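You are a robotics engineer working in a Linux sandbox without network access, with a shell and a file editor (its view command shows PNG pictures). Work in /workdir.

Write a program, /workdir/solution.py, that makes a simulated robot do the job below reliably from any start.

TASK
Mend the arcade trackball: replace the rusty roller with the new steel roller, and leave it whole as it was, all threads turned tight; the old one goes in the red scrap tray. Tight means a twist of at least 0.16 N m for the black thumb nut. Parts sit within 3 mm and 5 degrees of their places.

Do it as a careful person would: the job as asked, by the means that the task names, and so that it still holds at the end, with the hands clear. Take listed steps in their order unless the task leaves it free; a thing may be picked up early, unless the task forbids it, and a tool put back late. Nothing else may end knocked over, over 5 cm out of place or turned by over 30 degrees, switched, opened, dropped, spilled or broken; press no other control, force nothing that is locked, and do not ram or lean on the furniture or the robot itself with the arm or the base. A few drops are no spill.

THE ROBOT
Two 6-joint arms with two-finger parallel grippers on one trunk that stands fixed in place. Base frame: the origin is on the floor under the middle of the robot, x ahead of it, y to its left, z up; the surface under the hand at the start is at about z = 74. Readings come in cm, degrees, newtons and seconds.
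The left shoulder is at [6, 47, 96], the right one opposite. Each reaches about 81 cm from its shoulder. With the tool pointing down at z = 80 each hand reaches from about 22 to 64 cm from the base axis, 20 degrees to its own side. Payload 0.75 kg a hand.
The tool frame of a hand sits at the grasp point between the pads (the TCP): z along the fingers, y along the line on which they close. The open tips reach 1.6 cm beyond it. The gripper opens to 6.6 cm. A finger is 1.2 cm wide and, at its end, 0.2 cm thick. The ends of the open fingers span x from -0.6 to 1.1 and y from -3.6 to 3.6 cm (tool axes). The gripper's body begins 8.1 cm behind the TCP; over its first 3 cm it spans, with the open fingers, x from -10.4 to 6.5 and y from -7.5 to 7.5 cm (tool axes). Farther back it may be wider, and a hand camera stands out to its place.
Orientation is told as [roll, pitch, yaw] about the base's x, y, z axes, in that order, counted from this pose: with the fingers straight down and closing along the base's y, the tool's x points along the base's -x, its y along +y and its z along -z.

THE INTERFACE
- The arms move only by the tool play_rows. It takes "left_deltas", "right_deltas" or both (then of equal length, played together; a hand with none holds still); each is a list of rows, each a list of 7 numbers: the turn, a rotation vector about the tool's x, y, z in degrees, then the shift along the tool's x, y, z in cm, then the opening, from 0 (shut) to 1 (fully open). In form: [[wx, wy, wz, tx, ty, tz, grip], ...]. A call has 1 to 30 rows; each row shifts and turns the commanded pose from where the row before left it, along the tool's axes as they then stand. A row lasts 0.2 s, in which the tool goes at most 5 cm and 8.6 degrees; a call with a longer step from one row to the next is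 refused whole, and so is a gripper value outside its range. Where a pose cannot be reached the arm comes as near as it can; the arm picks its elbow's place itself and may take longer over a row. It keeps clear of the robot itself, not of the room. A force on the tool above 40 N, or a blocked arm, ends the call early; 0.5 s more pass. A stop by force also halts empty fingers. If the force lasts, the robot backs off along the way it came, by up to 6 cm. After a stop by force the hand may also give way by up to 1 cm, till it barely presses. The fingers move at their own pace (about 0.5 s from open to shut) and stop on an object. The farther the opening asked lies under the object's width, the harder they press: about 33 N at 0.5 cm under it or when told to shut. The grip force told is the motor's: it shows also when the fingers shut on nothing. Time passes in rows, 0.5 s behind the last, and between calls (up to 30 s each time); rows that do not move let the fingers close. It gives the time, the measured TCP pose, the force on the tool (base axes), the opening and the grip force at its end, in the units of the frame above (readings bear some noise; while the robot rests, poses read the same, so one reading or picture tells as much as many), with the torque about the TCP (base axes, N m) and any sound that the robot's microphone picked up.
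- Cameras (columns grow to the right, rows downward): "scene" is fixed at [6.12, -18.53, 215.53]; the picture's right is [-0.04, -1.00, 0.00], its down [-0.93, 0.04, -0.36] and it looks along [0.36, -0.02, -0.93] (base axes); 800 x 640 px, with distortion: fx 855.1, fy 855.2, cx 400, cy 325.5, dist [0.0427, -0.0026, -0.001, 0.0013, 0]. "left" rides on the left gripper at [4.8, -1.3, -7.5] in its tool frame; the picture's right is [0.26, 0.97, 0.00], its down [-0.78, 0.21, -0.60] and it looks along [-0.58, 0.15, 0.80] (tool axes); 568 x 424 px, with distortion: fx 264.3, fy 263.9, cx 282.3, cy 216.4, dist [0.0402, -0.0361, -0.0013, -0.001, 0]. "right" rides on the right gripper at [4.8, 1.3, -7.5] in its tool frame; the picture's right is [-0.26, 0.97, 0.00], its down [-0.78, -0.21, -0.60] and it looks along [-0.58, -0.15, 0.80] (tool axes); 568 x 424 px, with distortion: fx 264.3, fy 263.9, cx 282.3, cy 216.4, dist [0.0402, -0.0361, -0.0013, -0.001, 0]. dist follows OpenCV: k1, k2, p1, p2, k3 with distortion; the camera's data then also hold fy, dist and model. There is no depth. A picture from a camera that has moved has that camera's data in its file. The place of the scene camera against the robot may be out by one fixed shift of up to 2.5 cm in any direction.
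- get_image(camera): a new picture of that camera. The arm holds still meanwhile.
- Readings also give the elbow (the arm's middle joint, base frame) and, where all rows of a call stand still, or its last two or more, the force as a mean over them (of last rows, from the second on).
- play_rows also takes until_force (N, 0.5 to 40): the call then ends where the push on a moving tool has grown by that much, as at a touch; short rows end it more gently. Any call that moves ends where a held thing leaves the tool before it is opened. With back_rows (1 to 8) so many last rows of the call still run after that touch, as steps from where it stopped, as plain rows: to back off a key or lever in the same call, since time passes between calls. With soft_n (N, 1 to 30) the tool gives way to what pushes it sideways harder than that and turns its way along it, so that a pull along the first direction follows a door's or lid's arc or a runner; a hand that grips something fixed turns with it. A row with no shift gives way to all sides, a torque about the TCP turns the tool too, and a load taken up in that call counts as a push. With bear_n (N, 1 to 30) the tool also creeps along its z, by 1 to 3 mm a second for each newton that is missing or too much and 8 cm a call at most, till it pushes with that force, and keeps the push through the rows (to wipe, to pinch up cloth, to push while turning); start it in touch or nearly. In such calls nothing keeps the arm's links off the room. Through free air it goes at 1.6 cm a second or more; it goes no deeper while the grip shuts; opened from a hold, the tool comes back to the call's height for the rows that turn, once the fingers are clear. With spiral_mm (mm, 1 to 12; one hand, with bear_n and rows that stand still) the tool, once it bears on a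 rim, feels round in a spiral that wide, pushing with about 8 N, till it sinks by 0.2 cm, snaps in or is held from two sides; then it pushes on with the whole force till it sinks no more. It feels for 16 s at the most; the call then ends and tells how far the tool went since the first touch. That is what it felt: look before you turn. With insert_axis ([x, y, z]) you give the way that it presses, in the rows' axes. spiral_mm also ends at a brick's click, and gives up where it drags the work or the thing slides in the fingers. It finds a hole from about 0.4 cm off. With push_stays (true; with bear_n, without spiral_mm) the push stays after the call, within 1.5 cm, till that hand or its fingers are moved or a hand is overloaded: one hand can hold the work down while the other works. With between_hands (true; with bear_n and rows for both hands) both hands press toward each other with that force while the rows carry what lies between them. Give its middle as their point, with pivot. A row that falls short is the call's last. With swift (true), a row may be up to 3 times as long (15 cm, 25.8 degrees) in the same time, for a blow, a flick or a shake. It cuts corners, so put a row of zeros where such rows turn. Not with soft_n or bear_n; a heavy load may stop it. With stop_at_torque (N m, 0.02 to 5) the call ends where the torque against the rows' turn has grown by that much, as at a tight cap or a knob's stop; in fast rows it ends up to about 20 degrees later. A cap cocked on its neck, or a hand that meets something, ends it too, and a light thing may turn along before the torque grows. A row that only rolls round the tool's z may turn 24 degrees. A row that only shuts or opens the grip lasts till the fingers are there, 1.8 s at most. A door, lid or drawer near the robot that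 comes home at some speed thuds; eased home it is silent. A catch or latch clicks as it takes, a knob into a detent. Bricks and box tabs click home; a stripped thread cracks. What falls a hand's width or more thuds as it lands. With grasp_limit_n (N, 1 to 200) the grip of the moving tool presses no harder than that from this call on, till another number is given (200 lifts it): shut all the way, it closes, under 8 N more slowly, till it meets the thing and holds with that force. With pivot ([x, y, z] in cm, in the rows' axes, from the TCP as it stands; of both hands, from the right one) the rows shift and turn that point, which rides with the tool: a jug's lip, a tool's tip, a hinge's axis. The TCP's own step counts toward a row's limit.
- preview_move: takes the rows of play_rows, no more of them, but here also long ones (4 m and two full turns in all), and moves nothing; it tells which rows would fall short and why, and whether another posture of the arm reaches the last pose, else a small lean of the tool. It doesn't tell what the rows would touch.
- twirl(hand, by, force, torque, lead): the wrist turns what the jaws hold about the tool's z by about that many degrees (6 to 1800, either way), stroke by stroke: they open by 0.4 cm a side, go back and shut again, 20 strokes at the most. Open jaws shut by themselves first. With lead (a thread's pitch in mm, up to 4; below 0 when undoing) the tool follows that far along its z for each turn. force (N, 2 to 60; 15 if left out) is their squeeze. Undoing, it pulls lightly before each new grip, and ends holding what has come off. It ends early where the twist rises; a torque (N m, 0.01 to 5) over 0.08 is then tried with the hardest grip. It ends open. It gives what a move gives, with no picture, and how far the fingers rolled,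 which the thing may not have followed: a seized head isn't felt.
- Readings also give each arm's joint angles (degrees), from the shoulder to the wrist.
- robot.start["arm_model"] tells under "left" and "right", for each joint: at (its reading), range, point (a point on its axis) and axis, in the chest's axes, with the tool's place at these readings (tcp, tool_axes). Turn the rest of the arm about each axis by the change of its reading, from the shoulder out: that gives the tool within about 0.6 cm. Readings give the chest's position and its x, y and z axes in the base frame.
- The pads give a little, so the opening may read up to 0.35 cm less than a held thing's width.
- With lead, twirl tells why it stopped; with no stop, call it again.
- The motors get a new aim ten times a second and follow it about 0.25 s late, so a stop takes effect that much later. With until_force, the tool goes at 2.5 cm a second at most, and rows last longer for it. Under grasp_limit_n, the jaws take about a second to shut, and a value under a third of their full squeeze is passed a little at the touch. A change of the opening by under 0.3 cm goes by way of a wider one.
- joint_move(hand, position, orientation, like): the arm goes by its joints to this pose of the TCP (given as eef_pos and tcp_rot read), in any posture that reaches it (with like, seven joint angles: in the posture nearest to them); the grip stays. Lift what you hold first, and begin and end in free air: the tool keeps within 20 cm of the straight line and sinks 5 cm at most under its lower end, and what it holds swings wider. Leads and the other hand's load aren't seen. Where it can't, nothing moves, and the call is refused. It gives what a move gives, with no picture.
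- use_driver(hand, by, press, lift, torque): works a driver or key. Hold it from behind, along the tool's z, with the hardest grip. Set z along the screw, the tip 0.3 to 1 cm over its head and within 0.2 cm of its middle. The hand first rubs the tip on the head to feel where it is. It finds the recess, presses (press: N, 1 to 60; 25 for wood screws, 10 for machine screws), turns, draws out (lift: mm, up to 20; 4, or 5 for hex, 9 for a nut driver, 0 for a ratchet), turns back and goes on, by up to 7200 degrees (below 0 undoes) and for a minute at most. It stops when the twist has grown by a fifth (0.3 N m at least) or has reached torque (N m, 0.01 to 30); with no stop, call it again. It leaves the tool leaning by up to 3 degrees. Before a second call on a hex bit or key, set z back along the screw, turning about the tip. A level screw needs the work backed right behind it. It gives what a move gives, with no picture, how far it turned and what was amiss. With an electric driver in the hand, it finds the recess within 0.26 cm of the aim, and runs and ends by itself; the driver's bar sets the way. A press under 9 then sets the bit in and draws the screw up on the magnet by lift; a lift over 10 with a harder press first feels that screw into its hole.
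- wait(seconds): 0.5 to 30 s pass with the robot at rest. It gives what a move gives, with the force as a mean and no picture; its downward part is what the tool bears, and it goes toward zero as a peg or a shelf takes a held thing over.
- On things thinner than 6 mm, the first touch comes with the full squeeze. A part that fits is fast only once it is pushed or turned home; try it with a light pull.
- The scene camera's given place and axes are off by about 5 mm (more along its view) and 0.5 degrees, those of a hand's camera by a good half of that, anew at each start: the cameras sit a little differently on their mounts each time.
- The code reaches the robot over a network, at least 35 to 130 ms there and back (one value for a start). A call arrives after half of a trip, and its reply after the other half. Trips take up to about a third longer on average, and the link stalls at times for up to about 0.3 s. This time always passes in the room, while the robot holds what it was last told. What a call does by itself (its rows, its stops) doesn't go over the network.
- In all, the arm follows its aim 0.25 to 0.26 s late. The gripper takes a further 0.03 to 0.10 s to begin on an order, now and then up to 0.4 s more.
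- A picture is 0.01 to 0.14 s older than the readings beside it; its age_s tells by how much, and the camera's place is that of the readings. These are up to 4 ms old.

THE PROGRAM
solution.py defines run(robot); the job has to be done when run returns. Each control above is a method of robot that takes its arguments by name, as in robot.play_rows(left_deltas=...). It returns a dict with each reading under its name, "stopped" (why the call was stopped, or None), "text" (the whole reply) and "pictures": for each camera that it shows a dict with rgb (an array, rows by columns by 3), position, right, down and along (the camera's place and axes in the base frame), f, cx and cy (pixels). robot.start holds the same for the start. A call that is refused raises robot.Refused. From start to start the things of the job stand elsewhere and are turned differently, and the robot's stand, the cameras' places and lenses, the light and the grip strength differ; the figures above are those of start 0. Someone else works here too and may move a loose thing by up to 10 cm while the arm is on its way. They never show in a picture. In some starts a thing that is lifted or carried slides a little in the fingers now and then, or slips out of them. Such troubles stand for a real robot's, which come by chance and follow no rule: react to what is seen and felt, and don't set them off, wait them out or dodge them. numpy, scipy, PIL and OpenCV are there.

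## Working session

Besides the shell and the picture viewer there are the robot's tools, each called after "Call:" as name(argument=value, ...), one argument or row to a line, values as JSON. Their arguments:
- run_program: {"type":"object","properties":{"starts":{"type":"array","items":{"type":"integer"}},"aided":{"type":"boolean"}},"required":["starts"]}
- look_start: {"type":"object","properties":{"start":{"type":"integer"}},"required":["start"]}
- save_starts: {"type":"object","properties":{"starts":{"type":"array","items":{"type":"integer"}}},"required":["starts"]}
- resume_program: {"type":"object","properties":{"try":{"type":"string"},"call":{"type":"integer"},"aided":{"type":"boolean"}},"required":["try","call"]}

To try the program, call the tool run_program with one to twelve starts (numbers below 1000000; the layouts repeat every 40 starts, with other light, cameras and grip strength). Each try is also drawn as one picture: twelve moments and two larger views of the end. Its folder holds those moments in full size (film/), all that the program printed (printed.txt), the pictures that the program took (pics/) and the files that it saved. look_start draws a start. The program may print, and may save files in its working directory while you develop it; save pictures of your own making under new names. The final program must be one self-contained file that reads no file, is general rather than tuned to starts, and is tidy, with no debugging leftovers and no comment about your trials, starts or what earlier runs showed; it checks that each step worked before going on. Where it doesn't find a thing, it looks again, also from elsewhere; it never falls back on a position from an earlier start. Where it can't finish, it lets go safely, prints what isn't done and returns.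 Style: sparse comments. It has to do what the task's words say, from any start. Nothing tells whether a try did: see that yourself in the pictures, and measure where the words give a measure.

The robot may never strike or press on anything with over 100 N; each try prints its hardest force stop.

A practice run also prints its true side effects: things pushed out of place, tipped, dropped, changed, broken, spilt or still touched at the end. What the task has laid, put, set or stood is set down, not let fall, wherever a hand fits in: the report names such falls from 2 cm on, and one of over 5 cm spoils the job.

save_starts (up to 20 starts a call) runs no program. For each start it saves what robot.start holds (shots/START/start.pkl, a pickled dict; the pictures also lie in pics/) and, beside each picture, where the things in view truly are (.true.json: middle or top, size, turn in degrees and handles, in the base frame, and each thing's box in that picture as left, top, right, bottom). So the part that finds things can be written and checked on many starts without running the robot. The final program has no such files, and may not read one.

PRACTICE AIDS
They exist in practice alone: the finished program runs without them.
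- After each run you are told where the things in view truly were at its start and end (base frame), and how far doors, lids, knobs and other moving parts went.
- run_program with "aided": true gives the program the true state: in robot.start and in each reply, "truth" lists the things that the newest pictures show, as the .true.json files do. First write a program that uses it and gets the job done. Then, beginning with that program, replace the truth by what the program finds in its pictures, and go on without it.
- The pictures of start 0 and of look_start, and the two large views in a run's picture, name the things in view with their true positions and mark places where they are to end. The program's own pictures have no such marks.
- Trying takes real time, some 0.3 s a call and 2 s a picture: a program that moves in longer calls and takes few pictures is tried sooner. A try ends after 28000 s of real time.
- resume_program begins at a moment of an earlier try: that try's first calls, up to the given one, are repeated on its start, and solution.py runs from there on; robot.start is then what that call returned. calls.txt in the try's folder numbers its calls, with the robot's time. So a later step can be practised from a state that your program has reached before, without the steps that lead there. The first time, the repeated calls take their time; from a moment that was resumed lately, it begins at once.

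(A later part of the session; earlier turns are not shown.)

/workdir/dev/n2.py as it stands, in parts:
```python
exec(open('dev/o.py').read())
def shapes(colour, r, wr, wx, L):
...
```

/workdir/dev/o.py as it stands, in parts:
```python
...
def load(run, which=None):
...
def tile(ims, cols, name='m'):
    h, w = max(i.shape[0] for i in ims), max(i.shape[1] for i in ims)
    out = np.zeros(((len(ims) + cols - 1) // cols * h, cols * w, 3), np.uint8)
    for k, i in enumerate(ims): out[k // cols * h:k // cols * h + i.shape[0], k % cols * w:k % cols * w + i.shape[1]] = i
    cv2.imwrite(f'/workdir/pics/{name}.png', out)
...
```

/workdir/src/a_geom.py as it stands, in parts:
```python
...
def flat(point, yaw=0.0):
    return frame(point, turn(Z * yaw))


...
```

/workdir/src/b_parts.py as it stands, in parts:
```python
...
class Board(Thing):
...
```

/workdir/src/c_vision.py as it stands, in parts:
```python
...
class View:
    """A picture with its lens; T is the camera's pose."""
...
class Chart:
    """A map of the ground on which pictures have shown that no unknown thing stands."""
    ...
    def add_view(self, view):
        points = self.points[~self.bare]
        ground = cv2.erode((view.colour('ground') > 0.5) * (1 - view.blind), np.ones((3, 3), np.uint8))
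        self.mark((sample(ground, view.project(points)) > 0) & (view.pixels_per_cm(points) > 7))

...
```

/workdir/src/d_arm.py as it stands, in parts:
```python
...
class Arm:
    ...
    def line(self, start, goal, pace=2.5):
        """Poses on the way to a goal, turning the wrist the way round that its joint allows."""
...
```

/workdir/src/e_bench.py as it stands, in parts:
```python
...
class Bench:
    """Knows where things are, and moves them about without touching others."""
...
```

Call:
run_program(
  starts=[0,5,37,8],
  aided=true,
)

```text
start 0: the program ran to its end; ended at 1753 s after 1079 calls; force stops 0; side effects: none; picture: runs/032_start0/film.png
truly, at the start (base frame, cm): new steel roller middle [52.2, -38.3, 75.7], turned -55.0 degrees; large yellow ball middle [51.0, -14.0, 79.6], turned -90.0 degrees; cream trackball cover middle [51.9, -14.0, 80.7], turned -90.0 degrees; black thumb nut middle [56.6, -14.0, 82.0], turned -90.0 degrees; red scrap tray top [52.5, 17.0, 75.2], turned -90.0 degrees; red scrap tray middle [52.5, 17.0, 76.0], turned -90.0 degrees; arcade trackball housing middle [51.9, -14.0, 78.3], turned -90.0 degrees; blue work board middle [58.5, -14.0, 75.4], turned -90.0 degrees
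truly, at the end (base frame, cm): new steel roller middle [48.9, -15.8, 77.1], turned -89.0 degrees; steel roller middle [53.2, -11.3, 77.1], turned 1.0 degrees; large yellow ball middle [51.4, -13.8, 79.6], turned -90.0 degrees; cream trackball cover middle [52.3, -13.9, 80.7], turned -88.0 degrees; black thumb nut middle [57.0, -13.7, 82.0], turned -76.0 degrees; rusty roller middle [52.6, 16.7, 76.1], turned -89.0 degrees; red scrap tray top [52.5, 17.0, 75.2], turned -90.0 degrees; red trackball ball middle [50.3, 36.7, 76.4], turned 26.0 degrees; small white dish middle [50.3, 36.7, 75.0], turned 26.0 degrees
0.04] t2/0
766     track thumb nut 0.84 0.85 err[-0.08 -0.11  0.04] t2/0
773   picked thumb nut w2.38 F[-0.1, 0.0, -2.9] tz-0.02 lean 7 roll 35
776     hold thumb nut 1.00 [-0.02  0.01 -0.   -0.01 -0.02  0.  ] err[-0.02 -0.06  0.02] t0/1
776     track cover 0.85 0.84 err[-0.   -0.01 -0.01] y0 t0/0
787     hold thumb nut 0.98 [ 0.01  0.04 -0.   -0.    0.    0.  ] err[-0.07 -0.09  0.03] t1/1
787     track cover 0.88 0.86 err[ 0.01  0.02 -0.01] y0 t0/0
807   twist -1(0.01 -0.05 0.00 F1) -5(0.02 -0.05 -0.00 F3) -1(0.02 -0.04 -0.01 F5) 2(0.04 0.11 -0.01 F5) turns 5.83 Fz 5.0 nut[ 0.05 -0.08  0.49] y50 t0 cover[1.   0.05 0.09]
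814   pull False gap 1.39->1.41 share 0.90 0.91 z 9.20->9.77 F 3->-11 nut[ 0.05 -0.07  0.49] y52 t0 cover[2.   0.35 0.17]
819     track cover 0.86 0.79 err[ 0.01 -0.03 -0.01] y-0 t0/0
824     track cover 0.87 0.87 err[-0.03 -0.   -0.01] y-0 t0/0
855   twist 3 -1 1 7 4 turns 4.33 Fz 0.6 nut[ 0.05 -0.07  0.39] y-8 t0 cover[2.   0.35 0.17]
860     track cover 0.81 0.82 err[-0.01 -0.   -0.01] y-0 t0/0
866     track cover 0.83 0.83 err[-0.    0.01 -0.01] y-1 t0/0
898   twist 3 6 -4 5 3 turns 3.22 Fz 0.6 nut[ 0.05 -0.07  0.29] y-12 t0 cover[2.   0.35 0.17]
903     track cover 0.85 0.85 err[-0.01 -0.02 -0.01] y-1 t0/0
909     track cover 0.84 0.84 err[-0.   -0.01 -0.01] y-1 t0/0
940   twist 3 0 6 2 2 turns 2.11 Fz -0.5 nut[ 0.05 -0.07  0.19] y-42 t0 cover[2.   0.35 0.17]
945     track cover 0.84 0.84 err[ 0.02 -0.03 -0.01] y-0 t0/0
953     track cover 0.84 0.84 err[ 0.03 -0.05 -0.01] y-1 t0/0
995   twist 0 2 1 2 -1 turns 1.00 Fz 4.0 nut[ 0.05 -0.07  0.09] y-51 t0 cover[2.   0.35 0.17]
1000     track cover 0.84 0.84 err[ 0.   -0.04 -0.01] y-0 t0/0
1005     track cover 0.84 0.84 err[ 0.04 -0.04 -0.01] y-1 t0/0
1033   twist 5 9 -1 1 22 turns 0.00 Fz 2.3 nut[-0.05  0.04 -0.01] y-72 t0 cover[2.   0.45 0.07]
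1038     track cover 0.85 0.84 err[-0.03  0.04 -0.01] y-0 t0/0
1044     track cover 0.86 0.85 err[-0.04  0.05 -0.01] y-0 t0/0
1051   twist 32 turns 0.00 Fz 1.4 nut[-0.05  0.04 -0.01] y-74 t0 cover[2.   0.45 0.07]
1056     track cover 0.84 0.84 err[-0.05  0.04 -0.01] y-1 t0/0
1062     track cover 0.83 0.83 err[-0.04  0.02 -0.01] y-0 t0/0
1074   twist 36 turns 0.00 Fz 2.0 nut[-0.05  0.04 -0.01] y-76 t0 cover[2.   0.45 0.07]
Done: screw the thumb nut tight
END housing [1.   0.35 0.19] new roller [ 0.    0.02 -0.14 -0.  ] ball [ 0.05  0.01 -0.  ] cover [ 1.    0.1  -0.11  0.01] thumb nut [0.05 0.02 0.  ]
calls 1079 pics 137 real 2285 cpu 47 sim 1753.1

start 5: the program ran to its end; ended at 1816 s after 1191 calls; force stops 0; side effects: none; picture: runs/032_start5/film.png
truly, at the start (base frame, cm): new steel roller middle [43.6, -18.5, 75.7], turned -144.0 degrees; large yellow ball middle [46.0, -4.0, 79.6], turned -90.0 degrees; cream trackball cover middle [46.9, -4.0, 80.7], turned -90.0 degrees; black thumb nut middle [51.6, -4.0, 82.0], turned -90.0 degrees; red scrap tray top [47.5, 27.0, 75.2], turned -90.0 degrees; red scrap tray middle [47.5, 27.0, 76.0], turned -90.0 degrees; arcade trackball housing middle [46.9, -4.0, 78.3], turned -90.0 degrees; blue work board middle [53.5, -4.0, 75.4], turned -90.0 degrees; red trackball ball middle [46.4, 51.2, 76.4], turned -16.0 degrees; small white dish middle [46.4, 51.2, 75.0], turned -16.0 degrees
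truly, at the end (base frame, cm): new steel roller middle [43.8, -6.4, 77.1], turned -97.0 degrees; steel roller middle [48.7, -2.6, 77.1], turned -7.0 degrees; large yellow ball middle [46.5, -4.8, 79.6], turned -95.0 degrees; cream trackball cover middle [47.3, -5.0, 80.7], turned -97.0 degrees; black thumb nut middle [52.1, -5.6, 82.0], turned -12.0 degrees; rusty roller middle [47.6, 26.6, 76.1], turned -89.0 degrees; red scrap tray top [47.5, 27.0, 75.2], turned -90.0 degrees; red trackball ball middle [46.4, 51.2, 76.4], turned -16.0 degrees; small white dish middle [46.4, 51.2, 75.0], turned -16.0 degrees; red scrap tray middle [47.5, 27.0, 76.0], turned -90.0 degrees
 t0/0
819   picked thumb nut w2.39 F[0.8, -0.2, -2.2] tz0.03 lean 14 roll -2
822     hold thumb nut 0.74 [ 0.03  0.09 -0.01  0.04 -0.    0.  ] err[-0.06 -0.05  0.01] t1/1
822     track cover 0.93 0.93 err[-0.    0.06 -0.01] y-1 t0/0
833     hold thumb nut 0.91 [-0.04  2.75  0.01 -0.03 -0.01  0.01] err[ 0.02 -0.04 -0.01] t3/0
833     track cover 0.83 0.82 err[-0.04  0.05 -0.01] y-0 t0/0
847   twist 3(0.10 0.12 0.63 F2) 3(0.04 0.05 0.02 F8) 0(0.05 0.07 0.03 F9) 4(0.25 -0.17 -0.05 F5) turns 5.85 Fz 5.3 nut[-0.05  0.1   0.49] y160 t0 cover[ 0.    0.35 -0.1 ]
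863   pull False gap 1.25->1.27 share 0.96 0.94 z 9.05->9.34 F 7->-9 nut[ 0.05 -0.02  0.49] y159 t0 cover[-1.    0.25 -0.19]
868     track cover 0.91 0.33 err[ 0.01 -0.03 -0.01] y-0 t0/0
876     track cover 0.87 0.87 err[-0.03 -0.02 -0.01] y-0 t0/0
918   twist 5 1 0 -1 -1 2 turns 4.42 Fz 1.8 nut[ 0.06 -0.05  0.49] y131 t0 cover[-3.    0.25 -0.36]
923     track cover 0.85 0.36 err[ 0.09  0.03 -0.01] y0 t0/0
931     track cover 0.85 0.86 err[ 0.05  0.04 -0.01] y-0 t0/0
968   twist 6 3 -2 3 0 -1 turns 3.30 Fz 0.4 nut[0.06 0.04 0.29] y87 t0 cover[-4.    0.35 -0.54]
973     track cover 0.89 0.89 err[ 0.01 -0.   -0.01] y1 t0/0
981     track cover 0.92 0.91 err[ 0.01  0.   -0.01] y1 t0/0
1021   twist 4 4 -5 5 -1 0 turns 2.18 Fz -0.3 nut[-0.02 -0.09  0.19] y48 t0 cover[-5.    0.45 -0.63]
1026     track cover 0.88 0.87 err[ 0.06 -0.06 -0.01] y-0 t0/0
1034     track cover 0.82 0.82 err[ 0.08 -0.05 -0.01] y-0 t0/0
1074   twist 3 7 1 -2 3 -1 turns 1.06 Fz 0.5 nut[-0.02 -0.01  0.09] y12 t0 cover[-6.    0.55 -0.81]
1079     track cover 0.91 0.91 err[ 0.07  0.04 -0.01] y0 t0/0
1087     track cover 0.91 0.90 err[ 0.02  0.02 -0.01] y0 t0/0
1121   twist 5 4 0 3 2 turns 0.09 Fz 2.2 nut[ 0.09 -0.01 -0.01] y20 t0 cover[-7.    0.46 -0.9 ]
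1126     track cover 0.92 0.91 err[ 0.04 -0.02 -0.01] y-0 t0/0
1136     track cover 0.87 0.86 err[ 0.05  0.01 -0.01] y-0 t0/0
1155   twist 3 1 8 9 13 16 8 18 9 20 28 30 turns 0.09 Fz 4.8 nut[ 0.09 -0.01 -0.01] y-11 t0 cover[-7.    0.46 -0.9 ]
1160     track cover 0.94 0.94 err[ 0.07 -0.03 -0.01] y-0 t0/0
1170     track cover 0.91 0.90 err[ 0.03 -0.01 -0.01] y-0 t0/0
1186   twist 11 11 30 turns 0.09 Fz -2.5 nut[ 0.09 -0.01 -0.01] y-12 t0 cover[-7.    0.46 -0.9 ]
Done: screw the thumb nut tight
END housing [-7.    0.56 -0.9 ] new roller [ 0.   -0.06 -0.02 -0.  ] ball [-0.06  0.1  -0.  ] cover [ 0.   -0.1   0.    0.01] thumb nut [-0.01 -0.02  0.  ]
calls 1191 pics 128 real 2423 cpu 46 sim 1815.5

start 37: the program ran to its end; ended at 1643 s after 1043 calls; force stops 0; side effects: none; picture: runs/032_start37/film.png
truly, at the start (base frame, cm): new steel roller middle [35.1, -0.7, 74.9], turned 6.0 degrees; large yellow ball middle [46.0, -4.0, 79.6], turned -90.0 degrees; cream trackball cover middle [46.8, -4.0, 80.7], turned -90.0 degrees; black thumb nut middle [51.6, -4.0, 82.0], turned -90.0 degrees; red scrap tray top [47.5, 27.0, 75.2], turned -90.0 degrees; arcade trackball housing middle [46.9, -4.0, 78.3], turned -90.0 degrees; blue work board middle [53.5, -4.0, 75.4], turned -90.0 degrees; red scrap tray middle [47.5, 27.0, 76.0], turned -90.0 degrees
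truly, at the end (base frame, cm): new steel roller middle [43.7, -6.1, 77.1], turned -95.0 degrees; steel roller middle [48.4, -2.1, 77.1], turned -5.0 degrees; large yellow ball middle [46.3, -4.5, 79.6], turned -97.0 degrees; cream trackball cover middle [47.3, -4.6, 80.7], turned -95.0 degrees; black thumb nut middle [51.9, -5.0, 82.0], turned -73.0 degrees; rusty roller middle [47.5, 26.6, 76.1], turned -89.0 degrees; red scrap tray top [47.5, 27.0, 75.2], turned -90.0 degrees; red trackball ball middle [48.6, 49.6, 76.4], turned 15.0 degrees; small white dish middle [48.6, 49.6, 75.0], turned 15.0 degrees; red scrap tray middle [47.5, 27.0, 76.0], turned -90.0 degrees
b nut 0.84 0.80 err[ 0.   -0.09  0.03] t2/0
728   picked thumb nut w2.46 F[1.5, 0.4, -4.1] tz-0.04 lean 14 roll 34
731     hold thumb nut 0.87 [-0.14  1.86  0.04  0.01 -0.08  0.01] err[ 0.   -0.09 -0.  ] t2/2
731     track cover 0.86 0.85 err[-0.04 -0.03 -0.01] y-0 t0/0
737     hold thumb nut 0.85 [-0.11 -0.09  0.04 -0.01 -0.    0.01] err[-0.05 -0.07 -0.04] t0/4
737     track cover 0.87 0.87 err[-0.03 -0.02 -0.01] y-0 t0/0
750   twist 1(0.09 -0.10 -0.01 F9) 3(0.09 -0.10 -0.01 F8) 0(0.11 -0.08 -0.01 F13) 2(0.14 -0.15 -0.03 F3) turns 5.78 Fz 3.3 nut[ 0.05 -0.02  0.49] y84 t0 cover[-1.    0.25 -0.19]
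766   pull False gap 1.37->1.38 share 0.90 0.92 z 9.17->9.42 F 7->-9 nut[-0.05  0.05  0.49] y85 t0 cover[-3.    0.25 -0.26]
771     track cover 0.92 0.92 err[-0.04 -0.06 -0.01] y0 t0/0
776     track cover 0.84 0.85 err[-0.02 -0.05 -0.01] y0 t0/0
808   twist 6 -3 2 2 -1 0 turns 4.42 Fz -0.5 nut[-0.05  0.05  0.39] y60 t0 cover[-3.    0.25 -0.26]
813     track cover 0.87 0.88 err[-0.04 -0.04 -0.01] y0 t0/0
821     track cover 0.78 0.78 err[-0.01 -0.04 -0.01] y0 t0/0
862   twist -2 -2 3 -3 2 4 turns 3.30 Fz 0.9 nut[0.06 0.04 0.39] y19 t0 cover[-4.    0.25 -0.34]
867     track cover 0.86 0.86 err[ 0.04 -0.05 -0.01] y0 t0/0
872     track cover 0.85 0.85 err[-0.   -0.09 -0.01] y1 t0/0
901   twist 4 2 1 3 4 4 turns 2.18 Fz -0.3 nut[0.06 0.04 0.19] y-17 t0 cover[-4.    0.25 -0.44]
906     track cover 0.86 0.84 err[ 0.01 -0.01 -0.01] y0 t0/0
913     track cover 0.79 0.79 err[ 0.03 -0.01 -0.01] y0 t0/0
949   twist 1 3 2 5 4 8 turns 1.06 Fz -0.3 nut[0.06 0.04 0.09] y-54 t0 cover[-4.    0.25 -0.44]
954     track cover 0.93 0.93 err[ 0.01 -0.02 -0.01] y0 t0/0
963     track cover 0.81 0.81 err[ 0.05 -0.02 -0.01] y0 t0/0
991   twist 6 4 11 -3 1 20 turns 0.00 Fz 0.7 nut[-0.13  0.   -0.01] y-60 t0 cover[-5.    0.45 -0.53]
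996     track cover 0.91 0.91 err[-0.03 -0.06 -0.01] y0 t0/0
1002     track cover 0.78 0.80 err[-0.01 -0.04 -0.01] y0 t0/0
1013   twist 28 29 29 30 turns 0.00 Fz 0.7 nut[-0.03  0.01 -0.01] y-67 t0 cover[-5.    0.45 -0.53]
1018     track cover 0.94 0.94 err[-0.04 -0.   -0.01] y0 t0/0
1027     track cover 0.87 0.88 err[-0.04 -0.04 -0.01] y0 t0/0
1038   twist 10 47 turns 0.00 Fz 1.1 nut[-0.13  0.   -0.01] y-73 t0 cover[-5.    0.45 -0.53]
Done: screw the thumb nut tight
END housing [-5.    0.35 -0.53] new roller [-0.   -0.01  0.   -0.  ] ball [-0.05  0.03 -0.  ] cover [0.   0.1  0.   0.01] thumb nut [-0.03  0.01  0.  ]
calls 1043 pics 128 real 2228 cpu 46 sim 1642.8

start 8: the program ran to its end; ended at 1689 s after 990 calls; force stops 0; side effects: none; picture: runs/032_start8/film.png
truly, at the start (base frame, cm): new steel roller middle [55.1, -28.0, 76.1], turned 82.0 degrees; steel roller middle [47.8, -11.5, 77.1], turned 0.0 degrees; large yellow ball middle [46.0, -14.0, 79.6], turned -90.0 degrees; cream trackball cover middle [46.8, -14.0, 80.7], turned -90.0 degrees; black thumb nut middle [51.6, -14.0, 82.0], turned -90.0 degrees; red scrap tray top [47.5, 17.0, 75.2], turned -90.0 degrees; red scrap tray middle [47.5, 17.0, 76.0], turned -90.0 degrees; arcade trackball housing middle [46.9, -14.0, 78.3], turned -90.0 degrees; blue work board middle [53.5, -14.0, 75.4], turned -90.0 degrees; red trackball ball middle [48.0, 38.0, 76.4], turned -25.0 degrees; small white dish middle [48.0, 38.0, 75.0], turned -25.0 degrees
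truly, at the end (base frame, cm): new steel roller middle [44.0, -16.0, 77.1], turned -88.0 degrees; steel roller middle [48.2, -11.5, 77.1], turned 2.0 degrees; large yellow ball middle [46.4, -14.1, 79.6], turned -87.0 degrees; cream trackball cover middle [47.3, -14.1, 80.7], turned -89.0 degrees; black thumb nut middle [52.0, -14.0, 82.0], turned 6.0 degrees; rusty roller middle [47.6, 16.7, 76.1], turned -90.0 degrees; red scrap tray top [47.5, 17.0, 75.2], turned -90.0 degrees; red trackball ball middle [48.0, 38.0, 76.4], turned -25.0 degrees; small white dish middle [48.0, 38.0, 75.0], turned -25.0 degrees; red scrap tray middle [47.5, 17.0, 76.0], turned -90.0 degrees; arcade trackball housing middle [47.3, -14.1, 78.3], turned -88.0 degrees
rr[-0.   -0.05  0.03] t3/0
732     track thumb nut 0.86 0.88 err[-0.02 -0.07  0.03] t3/0
737   picked thumb nut w2.4 F[0.2, 0.4, -3.4] tz0.02 lean 2 roll 2
740     hold thumb nut 0.74 [ 0.03  1.03  0.    0.09 -0.02  0.01] err[-0.12 -0.1   0.23] t1/3
740     track cover 0.83 0.83 err[ 0.01 -0.02 -0.01] y-0 t0/0
749     hold thumb nut 0.85 [ 0.03  0.03  0.01 -0.   -0.    0.01] err[-0.15 -0.09  0.22] t0/4
749     track cover 0.89 0.89 err[-0.   -0.02 -0.01] y-0 t0/0
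766   twist -2(-0.03 -0.01 0.22 F-1) -4(-0.03 -0.02 0.20 F-0) 2(0.03 -0.00 0.14 F11) 1(-0.01 0.12 0.10 F10) turns 5.83 Fz 10.5 nut[0.05 0.08 0.49] y135 t0 cover[-1.    0.15 -0.09]
780   pull False gap 1.49->1.55 share 0.90 0.88 z 9.24->9.91 F 10->-10 nut[-0.05  0.    0.49] y135 t0 cover[0.   0.35 0.  ]
785     track cover 0.98 0.98 err[-0.   -0.02 -0.01] y1 t0/0
792     track cover 0.82 0.82 err[ 0.01  0.01 -0.01] y0 t0/0
812   twist 2 5 4 turns 4.33 Fz 0.2 nut[-0.05 -0.08  0.39] y77 t0 cover[ 1.    0.35 -0.01]
817     track cover 0.94 0.94 err[ 0.02 -0.03 -0.01] y-0 t0/0
822     track cover 0.81 0.82 err[ 0.06  0.01 -0.01] y-0 t0/0
845   twist 5 4 5 turns 3.17 Fz 3.5 nut[ 0.05 -0.08  0.29] y14 t0 cover[ 1.    0.35 -0.01]
850     track cover 0.92 0.92 err[ 0.07 -0.02 -0.01] y-0 t0/0
862     track cover 0.80 0.81 err[ 0.08 -0.02 -0.01] y-0 t0/0
881   twist 3 3 4 turns 2.00 Fz 0.3 nut[-0.05  0.02  0.19] y-45 t0 cover[ 1.    0.45 -0.11]
886     track cover 0.95 0.95 err[-0.02 -0.01 -0.01] y0 t0/0
893     track cover 0.91 0.91 err[ 0.    0.05 -0.01] y-0 t0/0
911   twist 3 7 5 turns 0.83 Fz 0.7 nut[-0.05  0.02  0.09] y-98 t0 cover[ 1.    0.45 -0.11]
916     track cover 0.92 0.92 err[ 0.04  0.01 -0.01] y0 t0/0
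924     track cover 0.81 0.81 err[ 0.03  0.03 -0.01] y0 t0/0
945   twist 7 22 21 turns 0.00 Fz 1.8 nut[-0.05  0.02 -0.01] y10 t0 cover[ 1.    0.45 -0.11]
950     track cover 0.93 0.93 err[ 0.04  0.   -0.01] y0 t0/0
956     track cover 0.91 0.91 err[ 0.03  0.03 -0.01] y0 t0/0
965   twist 33 turns 0.00 Fz 3.0 nut[-0.05  0.02 -0.01] y8 t0 cover[ 1.    0.45 -0.11]
970     track cover 0.97 0.97 err[-0.    0.   -0.01] y1 t0/0
977     track cover 0.92 0.92 err[ 0.01  0.01 -0.01] y0 t0/0
985   twist 34 turns 0.00 Fz -2.9 nut[-0.05  0.02 -0.01] y6 t0 cover[ 1.    0.45 -0.11]
Done: screw the thumb nut tight
END housing [ 2.    0.45 -0.13] new roller [ 0.   -0.01  0.02 -0.  ] ball [-0.05  0.03 -0.  ] cover [-1.   -0.    0.01  0.01] thumb nut [-0.05 -0.07  0.  ]
calls 990 pics 137 real 2150 cpu 50 sim 1688.5
```

View /workdir/runs/032_start5/film.png

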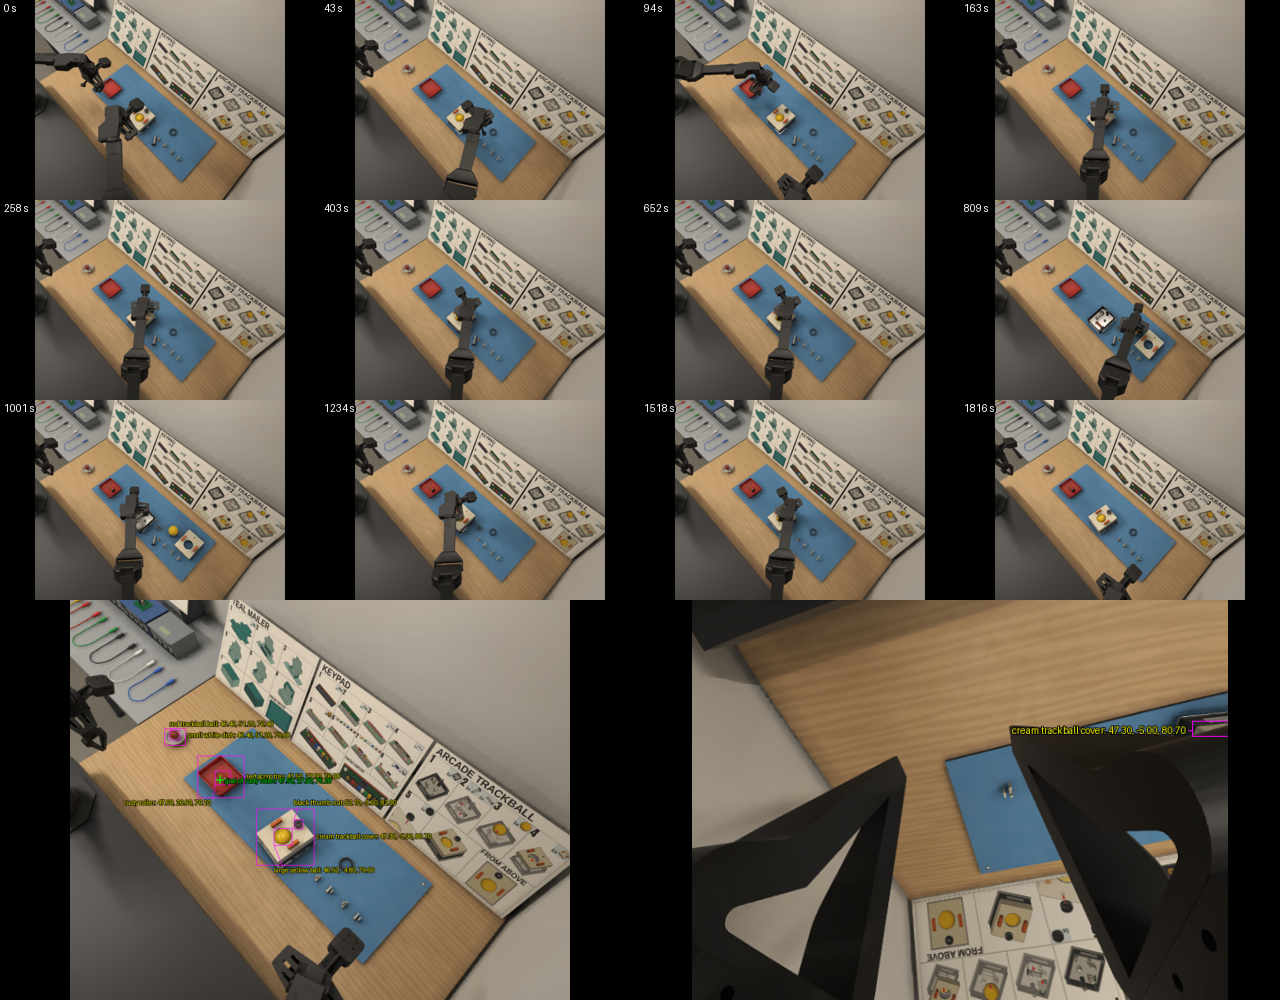

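```bash
cd /workdir; cp -r src /workdir/src_v1; ls runs/032_start5/film; for s in 37 8; do echo == $s; grep -v track runs/032_start$s/printed.txt | cut -c1-170 | sed -n '4,75p'; done
```

```text
00_0s.png
01_43s.png
02_94s.png
03_163s.png
04_258s.png
05_403s.png
06_652s.png
07_809s.png
08_1001s.png
09_1234s.png
10_1518s.png
11_1816s.png
== 37
77   inspect ball rest 0.72 0.71 0.72 0.72 0.07 0.04 0.07 0.05 (array([  8.98, -18.52,   0.  ]), 'err[-0.02 -0.12  0.  ] t0/')
86   inspect new roller 0.68 0.69 0.68 0.30 0.27 0.11 0.05 0.06 (array([-11.27,   3.19,   0.04]), 'err[-0.08 -0.08 -0.03] y-1 t6/5')
Done: find the parts
135   twist 1 -4 -3 -7 0 -2 turns 1.08 Fz 0.9 nut[-0.05 -0.1   0.09] y-67 t0 cover[0.   0.05 0.  ]
188   twist -5 -9 -6 -2 -1 -2 turns 2.17 Fz 0.9 nut[0.05 0.   0.19] y-37 t0 cover[0.   0.05 0.  ]
231   twist -2 0 -3 -5 -2 1 turns 3.25 Fz 0.7 nut[-0.05  0.    0.29] y-13 t0 cover[0.   0.15 0.  ]
279   twist 0 -2 -7 -6 -1 1 turns 4.33 Fz -0.3 nut[ 0.05 -0.1   0.39] y5 t0 cover[0.   0.15 0.  ]
334   twist -1 0 -5 -9 2 -2 turns 5.42 Fz 0.5 nut[-0.05 -0.1   0.49] y36 t0 cover[0.   0.25 0.  ]
355   twist 1 -2 turns 5.78 Fz 0.0 nut[-0.05 -0.1   0.59] y169 t0 cover[0.   0.25 0.  ]
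363   pull True gap 1.46->2.29 share 0.93 0.82 z 9.28->10.12 F -0->0 nut[0.05 0.   1.39] y169 t0 cover[0.   0.25 0.  ]
366     hold thumb nut 0.91 [-0.11  1.63  0.03 -0.   -0.08  0.  ] err[ 0.07 -0.05  0.02] t1/2
373     hold thumb nut 0.89 [-0.11 -0.44  0.04 -0.01  0.    0.01] err[ 0.12  0.01 -0.06] t0/2
377   release thumb nut w2.48 F[1.4, 1.2, 1.5] tz0.04 [  5.02 -10.9    0.88]
388   inspect thumb nut 0.87 0.90 0.90 0.83 0.09 0.10 0.23 0.25 (array([  4.99, -10.88,   0.73]), 'err[-0.01 -0.08  0.03] t2/0')
Done: take off the thumb nut
388   choose cover right ['1', '2'] ['1', '1']
406   picked cover w0.92 F[3.5, 3.2, -2.8] tz-0.01 lean 0 roll -43
409     hold cover 0.76 [-0.1  -0.23  0.18 -0.03 -0.03 -0.01] err[-0.07 -0.02 -0.06] y-0 t1/1
415     hold cover 0.77 [ 0.07 -0.04  0.   -0.   -0.    0.01] err[-0.01  0.   -0.1 ] y-0 t1/1
423   release cover w0.92 F[-3.1, -6.5, 0.3] tz-0.02 [-18.07  12.91   1.88]
435   inspect cover 0.83 0.83 0.83 0.83 0.79 0.44 (array([-17.98,  12.97,   1.85]), 'err[ 0.07  0.07 -0.06] y-0 t0/0')
Done: take off the cover
435   choose ball right ['4', '4'] ['4', '0']
449   picked ball w5.59 F[0.1, 0.0, -4.8] tz-0.03 lean 4 roll 5
452     hold ball 0.96 [ 0.01 -0.04 -0.   -0.03 -0.01  0.02] err[-0.04 -0.01  0.05] t0/1
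456     hold ball 0.97 [ 0.01  0.19 -0.01 -0.   -0.   -0.  ] err[ 0.07 -0.1   0.04] t0/1
462   release ball w5.59 F[2.6, 0.5, 3.8] tz0.01 [  8.98 -18.52   3.15]
473   inspect ball 1.00 1.00 1.00 1.00 0.02 0.02 0.02 0.02 (array([  9.01, -18.55,   3.09]), 'err[ 0.01 -0.05 -0.01] t0/1')
Done: take out the ball
482   inspect housing 0.84 0.83 0.83 0.84 0.75 0.60 0.30 0.30 (array([ 0.24, -0.1 ,  0.  ]), 'err[-0.01  0.    0.  ] y-0 t0/0')
482   choose rusty roller right ['1', '6'] ['1', '1']
494   picked rusty roller w1.29 F[1.3, 2.7, -2.8] tz0.06 lean 0 roll 43
497     hold rusty roller 0.80 [ 0.01 -4.11 -0.33 -0.01  0.01  0.03] err[-0.04 -0.01  0.16] y0 t1/7
501     hold rusty roller 0.76 [ 0.01  0.   -0.08 -0.    0.    0.01] err[ 0.02 -0.01  0.17] y0 t5/9
505   release rusty roller w1.29 F[-0.6, -3.1, 4.3] tz-0.01 [-17.97   0.96   0.23]
516   inspect rusty roller 0.77 0.78 0.79 0.75 0.18 0.17 0.36 0.17 (array([-17.93,   0.99,  -0.  ]), 'err[-0.03 -0.01 -0.07] y-0 t5/9')
516   choose rusty roller left ['4', '3'] ['1', '3']
534   picked rusty roller w1.29 F[-1.1, 1.1, -2.8] tz0.02 lean 0 roll 155
538     hold rusty roller 0.67 [-0.06  0.43 -0.34  0.01 -0.03 -0.01] err[ 0.04  0.11 -0.08] y-0 t7/9
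541     hold rusty roller 0.70 [ 0.   -0.77  0.14  0.   -0.   -0.06] err[ 0.01  0.04 -0.01] y-0 t5/8
547   release rusty roller w1.29 F[2.9, -1.1, 6.2] tz0.02 [ 1.5  31.01  1.29]
558   inspect rusty roller 0.65 0.70 0.67 0.68 (array([ 1.57, 30.97,  1.14]), 'err[ 0.07  0.07 -0.13] y-1 t6/9')
Done: put the rusty roller in the scrap tray
568   inspect housing 0.81 0.81 0.81 0.80 0.72 0.73 0.05 0.04 (array([ 0.24, -0.08, -0.  ]), 'err[-0.01  0.02 -0.  ] y-0 t0/0')
568   choose new roller right ['4', '7'] ['4', '1']
584   picked new roller w1.29 F[-0.2, -0.9, -3.9] tz-0.01 lean 1 roll 129
587     hold new roller 0.71 [-0.02 -1.39 -0.1   0.05 -0.15 -0.01] err[-0.01  0.02  0.07] y0 t-2/23
593     hold new roller 0.69 [ 0.03  0.22  0.19  0.   -0.01 -0.01] err[ 0.05 -0.02  0.06] y0 t1/23
598   release new roller w1.29 F[0.9, 0.8, 8.2] tz-0.02 [-2.25 -1.56  2.34]
609   inspect new roller 0.68 0.71 0.42 0.07 0.26 0.13 0.30 0.18 (array([-2.24, -1.56,  2.22]), 'err[ 0.05  0.04 -0.08] y-0 t-1/22')
Done: seat the new roller
618   inspect housing 0.80 0.80 0.80 0.81 0.73 0.58 0.06 0.05 (array([ 0.25, -0.08, -0.  ]), 'err[-0.    0.02 -0.  ] y-0 t0/0')
618   choose ball right ['5', '4'] ['0', '4']
631   picked ball w5.59 F[3.9, 1.1, -5.6] tz-0.03 lean 4 roll 3
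634     hold ball 0.77 [ 0.01 -0.08 -0.03 -0.01  0.02  0.01] err[ 0.03 -0.02 -0.06] t1/1
645     hold ball 0.88 [ 0.    0.23  0.01  0.    0.01 -0.04] err[ 0.02 -0.06 -0.04] t1/1
654   release ball w5.59 F[-6.0, -7.4, -0.1] tz0.02 [ 0.19 -0.12  4.81]
665   inspect ball 0.95 0.95 0.96 0.33 0.09 0.07 0.09 0.07 (array([ 0.22, -0.03,  4.74]), 'err[ 0.02 -0.03 -0.06] t0/2')
Done: seat the ball
674   inspect housing 0.84 0.83 0.83 0.82 0.74 0.74 0.32 0.31 (array([ 0.25, -0.09, -0.  ]), 'err[ 0.    0.01 -0.  ] y-0 t0/0')
674   choose cover right ['2', '1'] ['2', '1']
687   picked cover w0.92 F[-1.4, -0.5, -4.0] tz-0.01 lean 0 roll -66
690     hold cover 0.81 [-0.07  0.08  0.03 -0.01  0.08  0.03] err[-0.06  0.03  0.01] y-0 t1/1
699     hold cover 0.83 [ 0.08 -0.07  0.1  -0.01 -0.01  0.02] err[-0.   -0.04  0.05] y-0 t1/1
703   release cover w0.92 F[-5.6, -5.7, -0.6] tz0.02 [ 0.19 -0.14  6.62]
714   inspect cover 0.83 0.83 (array([ 0.21, -0.09,  6.49]), 'err[-0.04  0.01 -0.02] y-0 t0/0')
Done: seat the cover
714   choose thumb nut right ['20', '17'] ['20', '2']
728   picked thumb nut w2.46 F[1.5, 0.4, -4.1] tz-0.04 lean 14 roll 34
731     hold thumb nut 0.87 [-0.14  1.86  0.04  0.01 -0.08  0.01] err[ 0.   -0.09 -0.  ] t2/2
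737     hold thumb nut 0.85 [-0.11 -0.09  0.04 -0.01 -0.    0.01] err[-0.05 -0.07 -0.04] t0/4
750   twist 1(0.09 -0.10 -0.01 F9) 3(0.09 -0.10 -0.01 F8) 0(0.11 -0.08 -0.01 F13) 2(0.14 -0.15 -0.03 F3) turns 5.78 Fz 3.3 nut[ 0.05 -0.02  0.49] y84 t0 cover[-1.    0.25
== 8
77   inspect ball rest 0.75 0.74 0.74 0.29 0.06 0.07 0.11 0.12 (array([  8.95, -18.57,   0.  ]), 'err[-0.05 -0.17  0.  ] t0/')
86   inspect new roller 0.65 0.42 0.68 0.60 0.51 0.50 0.13 0.06 (array([  9.01, -14.42,   1.2 ]), 'err[-0.05 -0.12 -0.07] y0 t-2/2')
Done: find the parts
119   twist -7 -1 0 turns 1.17 Fz 0.2 nut[-0.05  0.    0.09] y-36 t0 cover[0.   0.05 0.  ]
157   twist -6 -6 -5 turns 2.33 Fz 6.6 nut[-0.05 -0.1   0.19] y32 t0 cover[0.   0.05 0.  ]
193   twist -4 -5 -7 turns 3.50 Fz 9.3 nut[0.05 0.   0.29] y105 t0 cover[ 0.    0.05 -0.1 ]
226   twist -2 -6 -2 turns 4.67 Fz 5.4 nut[-0.05  0.    0.49] y175 t0 cover[ 0.    0.15 -0.1 ]
260   twist -5 0 -4 turns 5.83 Fz 3.9 nut[-0.05 -0.02  0.59] y-111 t1 cover[-1.    0.15 -0.19]
270   pull True gap 1.26->1.88 share 0.73 0.82 z 9.03->9.63 F 7->-1 nut[-0.05 -0.02  1.19] y-110 t2 cover[-1.    0.15 -0.19]
273     hold thumb nut 0.89 [ 0.07  1.07 -0.   -0.05 -0.04 -0.  ] err[ 0.   -0.02 -0.03] t1/0
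284     hold thumb nut 0.85 [ 0.1  0.9  0.   0.   0.  -0. ] err[-0.03  0.03 -0.02] t1/0
294   release thumb nut w2.4 F[-3.0, -1.3, 1.4] tz0.02 [  2.97 -11.07   0.79]
305   inspect thumb nut 0.90 0.92 0.89 0.80 0.10 0.09 0.24 0.23 (array([  3.  , -11.05,   0.73]), 'err[-0.   -0.05  0.03] t3/0')
Done: take off the thumb nut
305   choose cover right ['1', '0'] ['1', '0']
323   picked cover w0.92 F[-0.8, -1.4, -4.6] tz-0.01 lean 0 roll -35
327     hold cover 0.94 [-0.04  0.3  -0.05  0.01  0.01  0.  ] err[-0.08 -0.    0.09] y-0 t1/1
338     hold cover 0.96 [ 0.1  -0.17 -0.03 -0.   -0.    0.01] err[-0.11 -0.08  0.04] y-0 t0/0
342   release cover w0.92 F[0.6, -0.2, 1.6] tz0.0 [  9.06 -30.07   2.83]
353   inspect cover 0.90 0.90 0.90 0.90 0.86 0.88 (array([  9.07, -30.07,   2.76]), 'err[-0.08 -0.07  0.05] y-0 t0/0')
Done: take off the cover
353   choose new roller right ['5', '9'] ['5', '3']
369   picked new roller w1.26 F[1.8, 1.5, -3.9] tz0.01 lean 1 roll -119
372     hold new roller 0.89 [ 0.01 -0.42 -0.59  0.01 -0.02  0.01] err[-0.05 -0.13 -0.16] y-0 t4/4
383     hold new roller 0.85 [ 0.01  0.12 -0.17  0.    0.02  0.  ] err[-0.01 -0.15 -0.13] y1 t5/5
389   release new roller w1.26 F[4.7, 0.8, 7.7] tz0.02 [ 11.96 -11.02   0.77]
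401   inspect new roller 0.66 0.66 0.66 0.67 0.37 0.26 0.18 0.10 (array([ 11.86, -10.98,   0.89]), 'err[-0.   -0.08  0.02] y-0 t6/12')
401   choose ball right ['0', '0'] ['0', '0']
418   picked ball w5.58 F[0.7, 0.4, -4.9] tz0.0 lean 0 roll -1
421     hold ball 0.98 [-0.   -0.04  0.    0.01 -0.   -0.  ] err[ 0.02 -0.05  0.06] t1/1
431     hold ball 0.92 [ 0.    0.04  0.01 -0.   -0.    0.  ] err[ 0.02 -0.06  0.02] t0/0
435   release ball w5.58 F[-1.1, 0.3, 2.2] tz-0.01 [  8.93 -18.59   3.16]
446   inspect ball 1.00 1.00 1.00 1.00 0.07 0.03 0.01 0.02 (array([  8.97, -18.53,   3.1 ]), 'err[-0.03 -0.03  0.  ] t0/2')
Done: take out the ball
455   inspect housing 0.81 0.80 0.80 0.80 0.04 0.05 0.08 0.06 (array([ 0.12, -0.17,  0.  ]), 'err[-0.03  0.01  0.  ] y-0 t0/0')
455   choose rusty roller right ['1', '6'] ['1', '1']
471   picked rusty roller w1.28 F[-0.9, -0.4, -2.6] tz0.0 lean 0 roll 49
474     hold rusty roller 0.89 [-0.01 -0.51  0.11 -0.02 -0.02 -0.02] err[0.   0.06 0.04] y0 t5/9
482     hold rusty roller 0.92 [ 0.    0.08  0.05  0.    0.   -0.02] err[ 0.01  0.13 -0.03] y-0 t6/10
485   release rusty roller w1.28 F[-2.4, -4.1, 3.5] tz-0.05 [-11.03  13.95   0.13]
496   inspect rusty roller 0.81 0.81 0.81 0.66 0.44 0.27 (array([-11.02,  13.95,   0.12]), 'err[0.08 0.05 0.05] y-0 t5/9')
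496   choose rusty roller left ['4', '3'] ['1', '3']
513   picked rusty roller w1.28 F[2.7, -4.8, -3.2] tz0.02 lean 1 roll 145
516     hold rusty roller 0.81 [ 0.04 -0.42  0.18 -0.    0.02 -0.02] err[ 0.04  0.02 -0.  ] y-0 t5/9
Trying again, because the scrap tray is not where it was.
525   inspect scrap tray 0.63 0.63 0.63 0.62 0.32 0.01 0.30 0.16 (array([ 1.56, 31.02, -0.  ]), 'err[ 0.06  0.02 -0.  ] y-0 t0/0')
529     hold rusty roller 0.79 [ 0.01  0.   -0.05  0.    0.   -0.02] err[0.06 0.1  0.06] y-0 t5/10
540     hold rusty roller 0.80 [ 0.01 -0.01  0.12  0.   -0.01 -0.02] err[0.08 0.1  0.06] y0 t5/9
548   release rusty roller w1.28 F[1.7, -1.2, 4.6] tz0.0 [ 1.65 31.07  1.36]
559   inspect rusty roller 0.61 0.60 0.61 0.65 (array([ 1.59, 31.09,  1.21]), 'err[-0.01  0.09 -0.07] y-0 t5/9')
Done: put the rusty roller in the scrap tray
569   inspect housing 0.78 0.79 0.79 0.79 0.19 0.06 0.07 0.07 (array([ 0.12, -0.16,  0.  ]), 'err[-0.03  0.03  0.  ] y0 t0/0')
569   choose new roller right ['4', '7'] ['4', '1']
582   picked new roller w1.28 F[-0.6, -1.0, -3.1] tz-0.04 lean 1 roll -120
586     hold new roller 0.66 [-0.01 -0.76 -0.19 -0.02  0.02 -0.  ] err[0.01 0.09 0.02] y-1 t-1/10
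593     hold new roller 0.68 [-0.    0.52  0.03  0.   -0.   -0.  ] err[-0.02  0.13 -0.03] y0 t1/10
596   release new roller w1.28 F[-0.9, -0.9, 0.9] tz-0.05 [-2.33 -1.53  2.42]
607   inspect new roller 0.69 0.70 0.37 0.36 0.34 0.28 0.26 0.15 (array([-2.37, -1.55,  2.26]), 'err[ 0.02  0.05 -0.04] y-0 t0/7')
Done: seat the new roller
616   inspect housing 0.83 0.84 0.83 0.40 0.09 0.07 0.35 0.16 (array([ 0.12, -0.16,  0.  ]), 'err[-0.03  0.03  0.  ] y-0 t0/0')
616   choose ball right ['0', '0'] ['0', '0']
631   picked ball w5.58 F[0.8, -0.1, -4.4] tz-0.05 lean 0 roll 4
634     hold ball 0.79 [-0.01 -0.44  0.01 -0.02 -0.01  0.05] err[-0.05 -0.04  0.05] t1/2
642     hold ball 0.97 [ 0.01  0.05 -0.02  0.01  0.   -0.03] err[ 0.03 -0.01  0.  ] t0/2
655   release ball w5.58 F[-3.1, -2.2, 1.1] tz-0.01 [ 0.04 -0.22  4.85]
666   inspect ball 0.96 0.97 0.96 0.33 0.10 0.10 0.10 0.09 (array([ 0.07, -0.13,  4.78]), 'err[-0.03 -0.03 -0.02] t0/4')
Done: seat the ball
675   inspect housing 0.84 0.84 0.84 0.84 0.33 0.10 0.44 0.11 (array([ 0.13, -0.15,  0.  ]), 'err[-0.02  0.04  0.  ] y0 t0/0')
675   choose cover right ['0', '1'] ['0', '1']
694   picked cover w0.92 F[0.7, 0.0, -3.5] tz-0.04 lean 0 roll 1
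698     hold cover 0.94 [ 0.02  0.11 -0.04 -0.02 -0.04  0.02] err[-0.06  0.02  0.01] y0 t1/1
707     hold cover 0.96 [ 0.05 -0.04 -0.01 -0.   -0.    0.01] err[0.02 0.05 0.02] y0 t0/0
```

```bash
cd /workdir && ls shots/0 shots/0/pics; python3 - <<'EOF'
import json,glob,pickle
for f in sorted(glob.glob('shots/0/pics/*true.json')): print(f, [t['name'] for t in json.load(open(f))] if isinstance(json.load(open(f)),list) else list(json.load(open(f))))
print(open(sorted(glob.glob('shots/0/pics/*scene*true.json'))[0]).read()[:700])
EOF
head -c 600 runs/032_start5/calls.txt; grep -n "left the\|slip" -r runs/027_start37/printed.txt | head
```

```text
shots/0:
pics
start.pkl

shots/0/pics:
000_left.json
000_left.png
000_left.true.json
000_right.json
000_right.png
000_right.true.json
000_scene.json
000_scene.png
000_scene.true.json
shots/0/pics/000_left.true.json ['time_s', 'things']
shots/0/pics/000_right.true.json ['time_s', 'things']
shots/0/pics/000_scene.true.json ['time_s', 'things']
{"time_s": 0.0, "things": [{"name": "new steel roller", "centre": [52.2, -38.3, 75.7], "size": [5.6, 2.3, 2.3], "yaw": -55.0, "tilt": 9, "foot_top_z": [74.2, 77.2], "box": [479, 346, 509, 371]}, {"name": "large yellow ball", "centre": [51.0, -14.0, 79.6], "size": [5.7, 5.7, 5.7], "yaw": -90.0, "tilt": 0, "foot_top_z": [76.7, 82.5], "box": [332, 349, 364, 378]}, {"name": "cream trackball cover", "centre": [51.9, -14.0, 80.7], "size": [11.0, 12.7, 4.2], "yaw": -90.0, "tilt": 0, "foot_top_z": [78.6, 82.8], "box": [314, 321, 382, 401]}, {"name": "black thumb nut", "centre": [56.6, -14.0, 82.0], "size": [2.6, 2.5, 1.4], "yaw": -90.0, "tilt": 0, "foot_top_z": [81.3, 82.7], "box": [339, 321, 355, 3
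1 3.2 s play_rows
2 6.1 s play_rows
3 6.2 s get_image
4 11.0 s play_rows
5 11.9 s play_rows
6 12.0 s get_image
7 15.3 s play_rows
8 16.2 s play_rows
9 16.2 s get_image
10 21.2 s play_rows
11 22.1 s play_rows
12 22.2 s get_image
13 25.8 s play_rows
14 26.9 s play_rows
15 26.9 s get_image
16 31.3 s play_rows
17 32.3 s play_rows
18 32.3 s get_image
19 37.8 s play_rows
20 38.7 s play_rows
21 38.8 s get_image
22 42.4 s play_rows
23 43.4 s play_rows
24 43.4 s get_image
25 47.1 s play_rows
26 48.0 s play_rows
27 48.0 s get_image
28 51.1 s play_rows
29 52.1 s play_rows
30 52.1 s get_image
31 57.1 s pl9:  ! 78 ['stopped in row 8 (right hand): the held thing left the tool; the commanded pose is now the measured one']
```

```bash
cd /workdir && cat > dev/n3.py <<'EOF'
exec(open('dev/o.py').read())
ims=[]
for run in ('032_start37','032_start8'):
    V = load(run, lambda i,d: i<28)
    b=Bench.__new__(Bench); b.board=Board(); b.board.pose=flat((7.5,0,0))
    ch=Chart(b.ground)
    for v in V: 
        if v.i==0: v.T=load.L['arms']['right']['base']@View(v.lens).T
        ch.add_view(v)
    im=cv2.cvtColor(ch.bare.astype(np.uint8)*200,cv2.COLOR_GRAY2BGR)
    for k in range(-40,41,10):
        p=int((k+45)/.15); cv2.line(im,(p,0),(p,600),(0,120,0)); cv2.line(im,(0,p),(600,p),(0,120,0)); cv2.putText(im,str(k),(p,12),0,.4,(0,0,255)); cv2.putText(im,str(k),(0,p),0,.4,(0,0,255))
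    ims.append(im); np.save(f'/workdir/pics/bare_{run}.npy', ch.bare)
tile(ims,2)
EOF
python3 dev/n3.py
```

```text
(no output)
```

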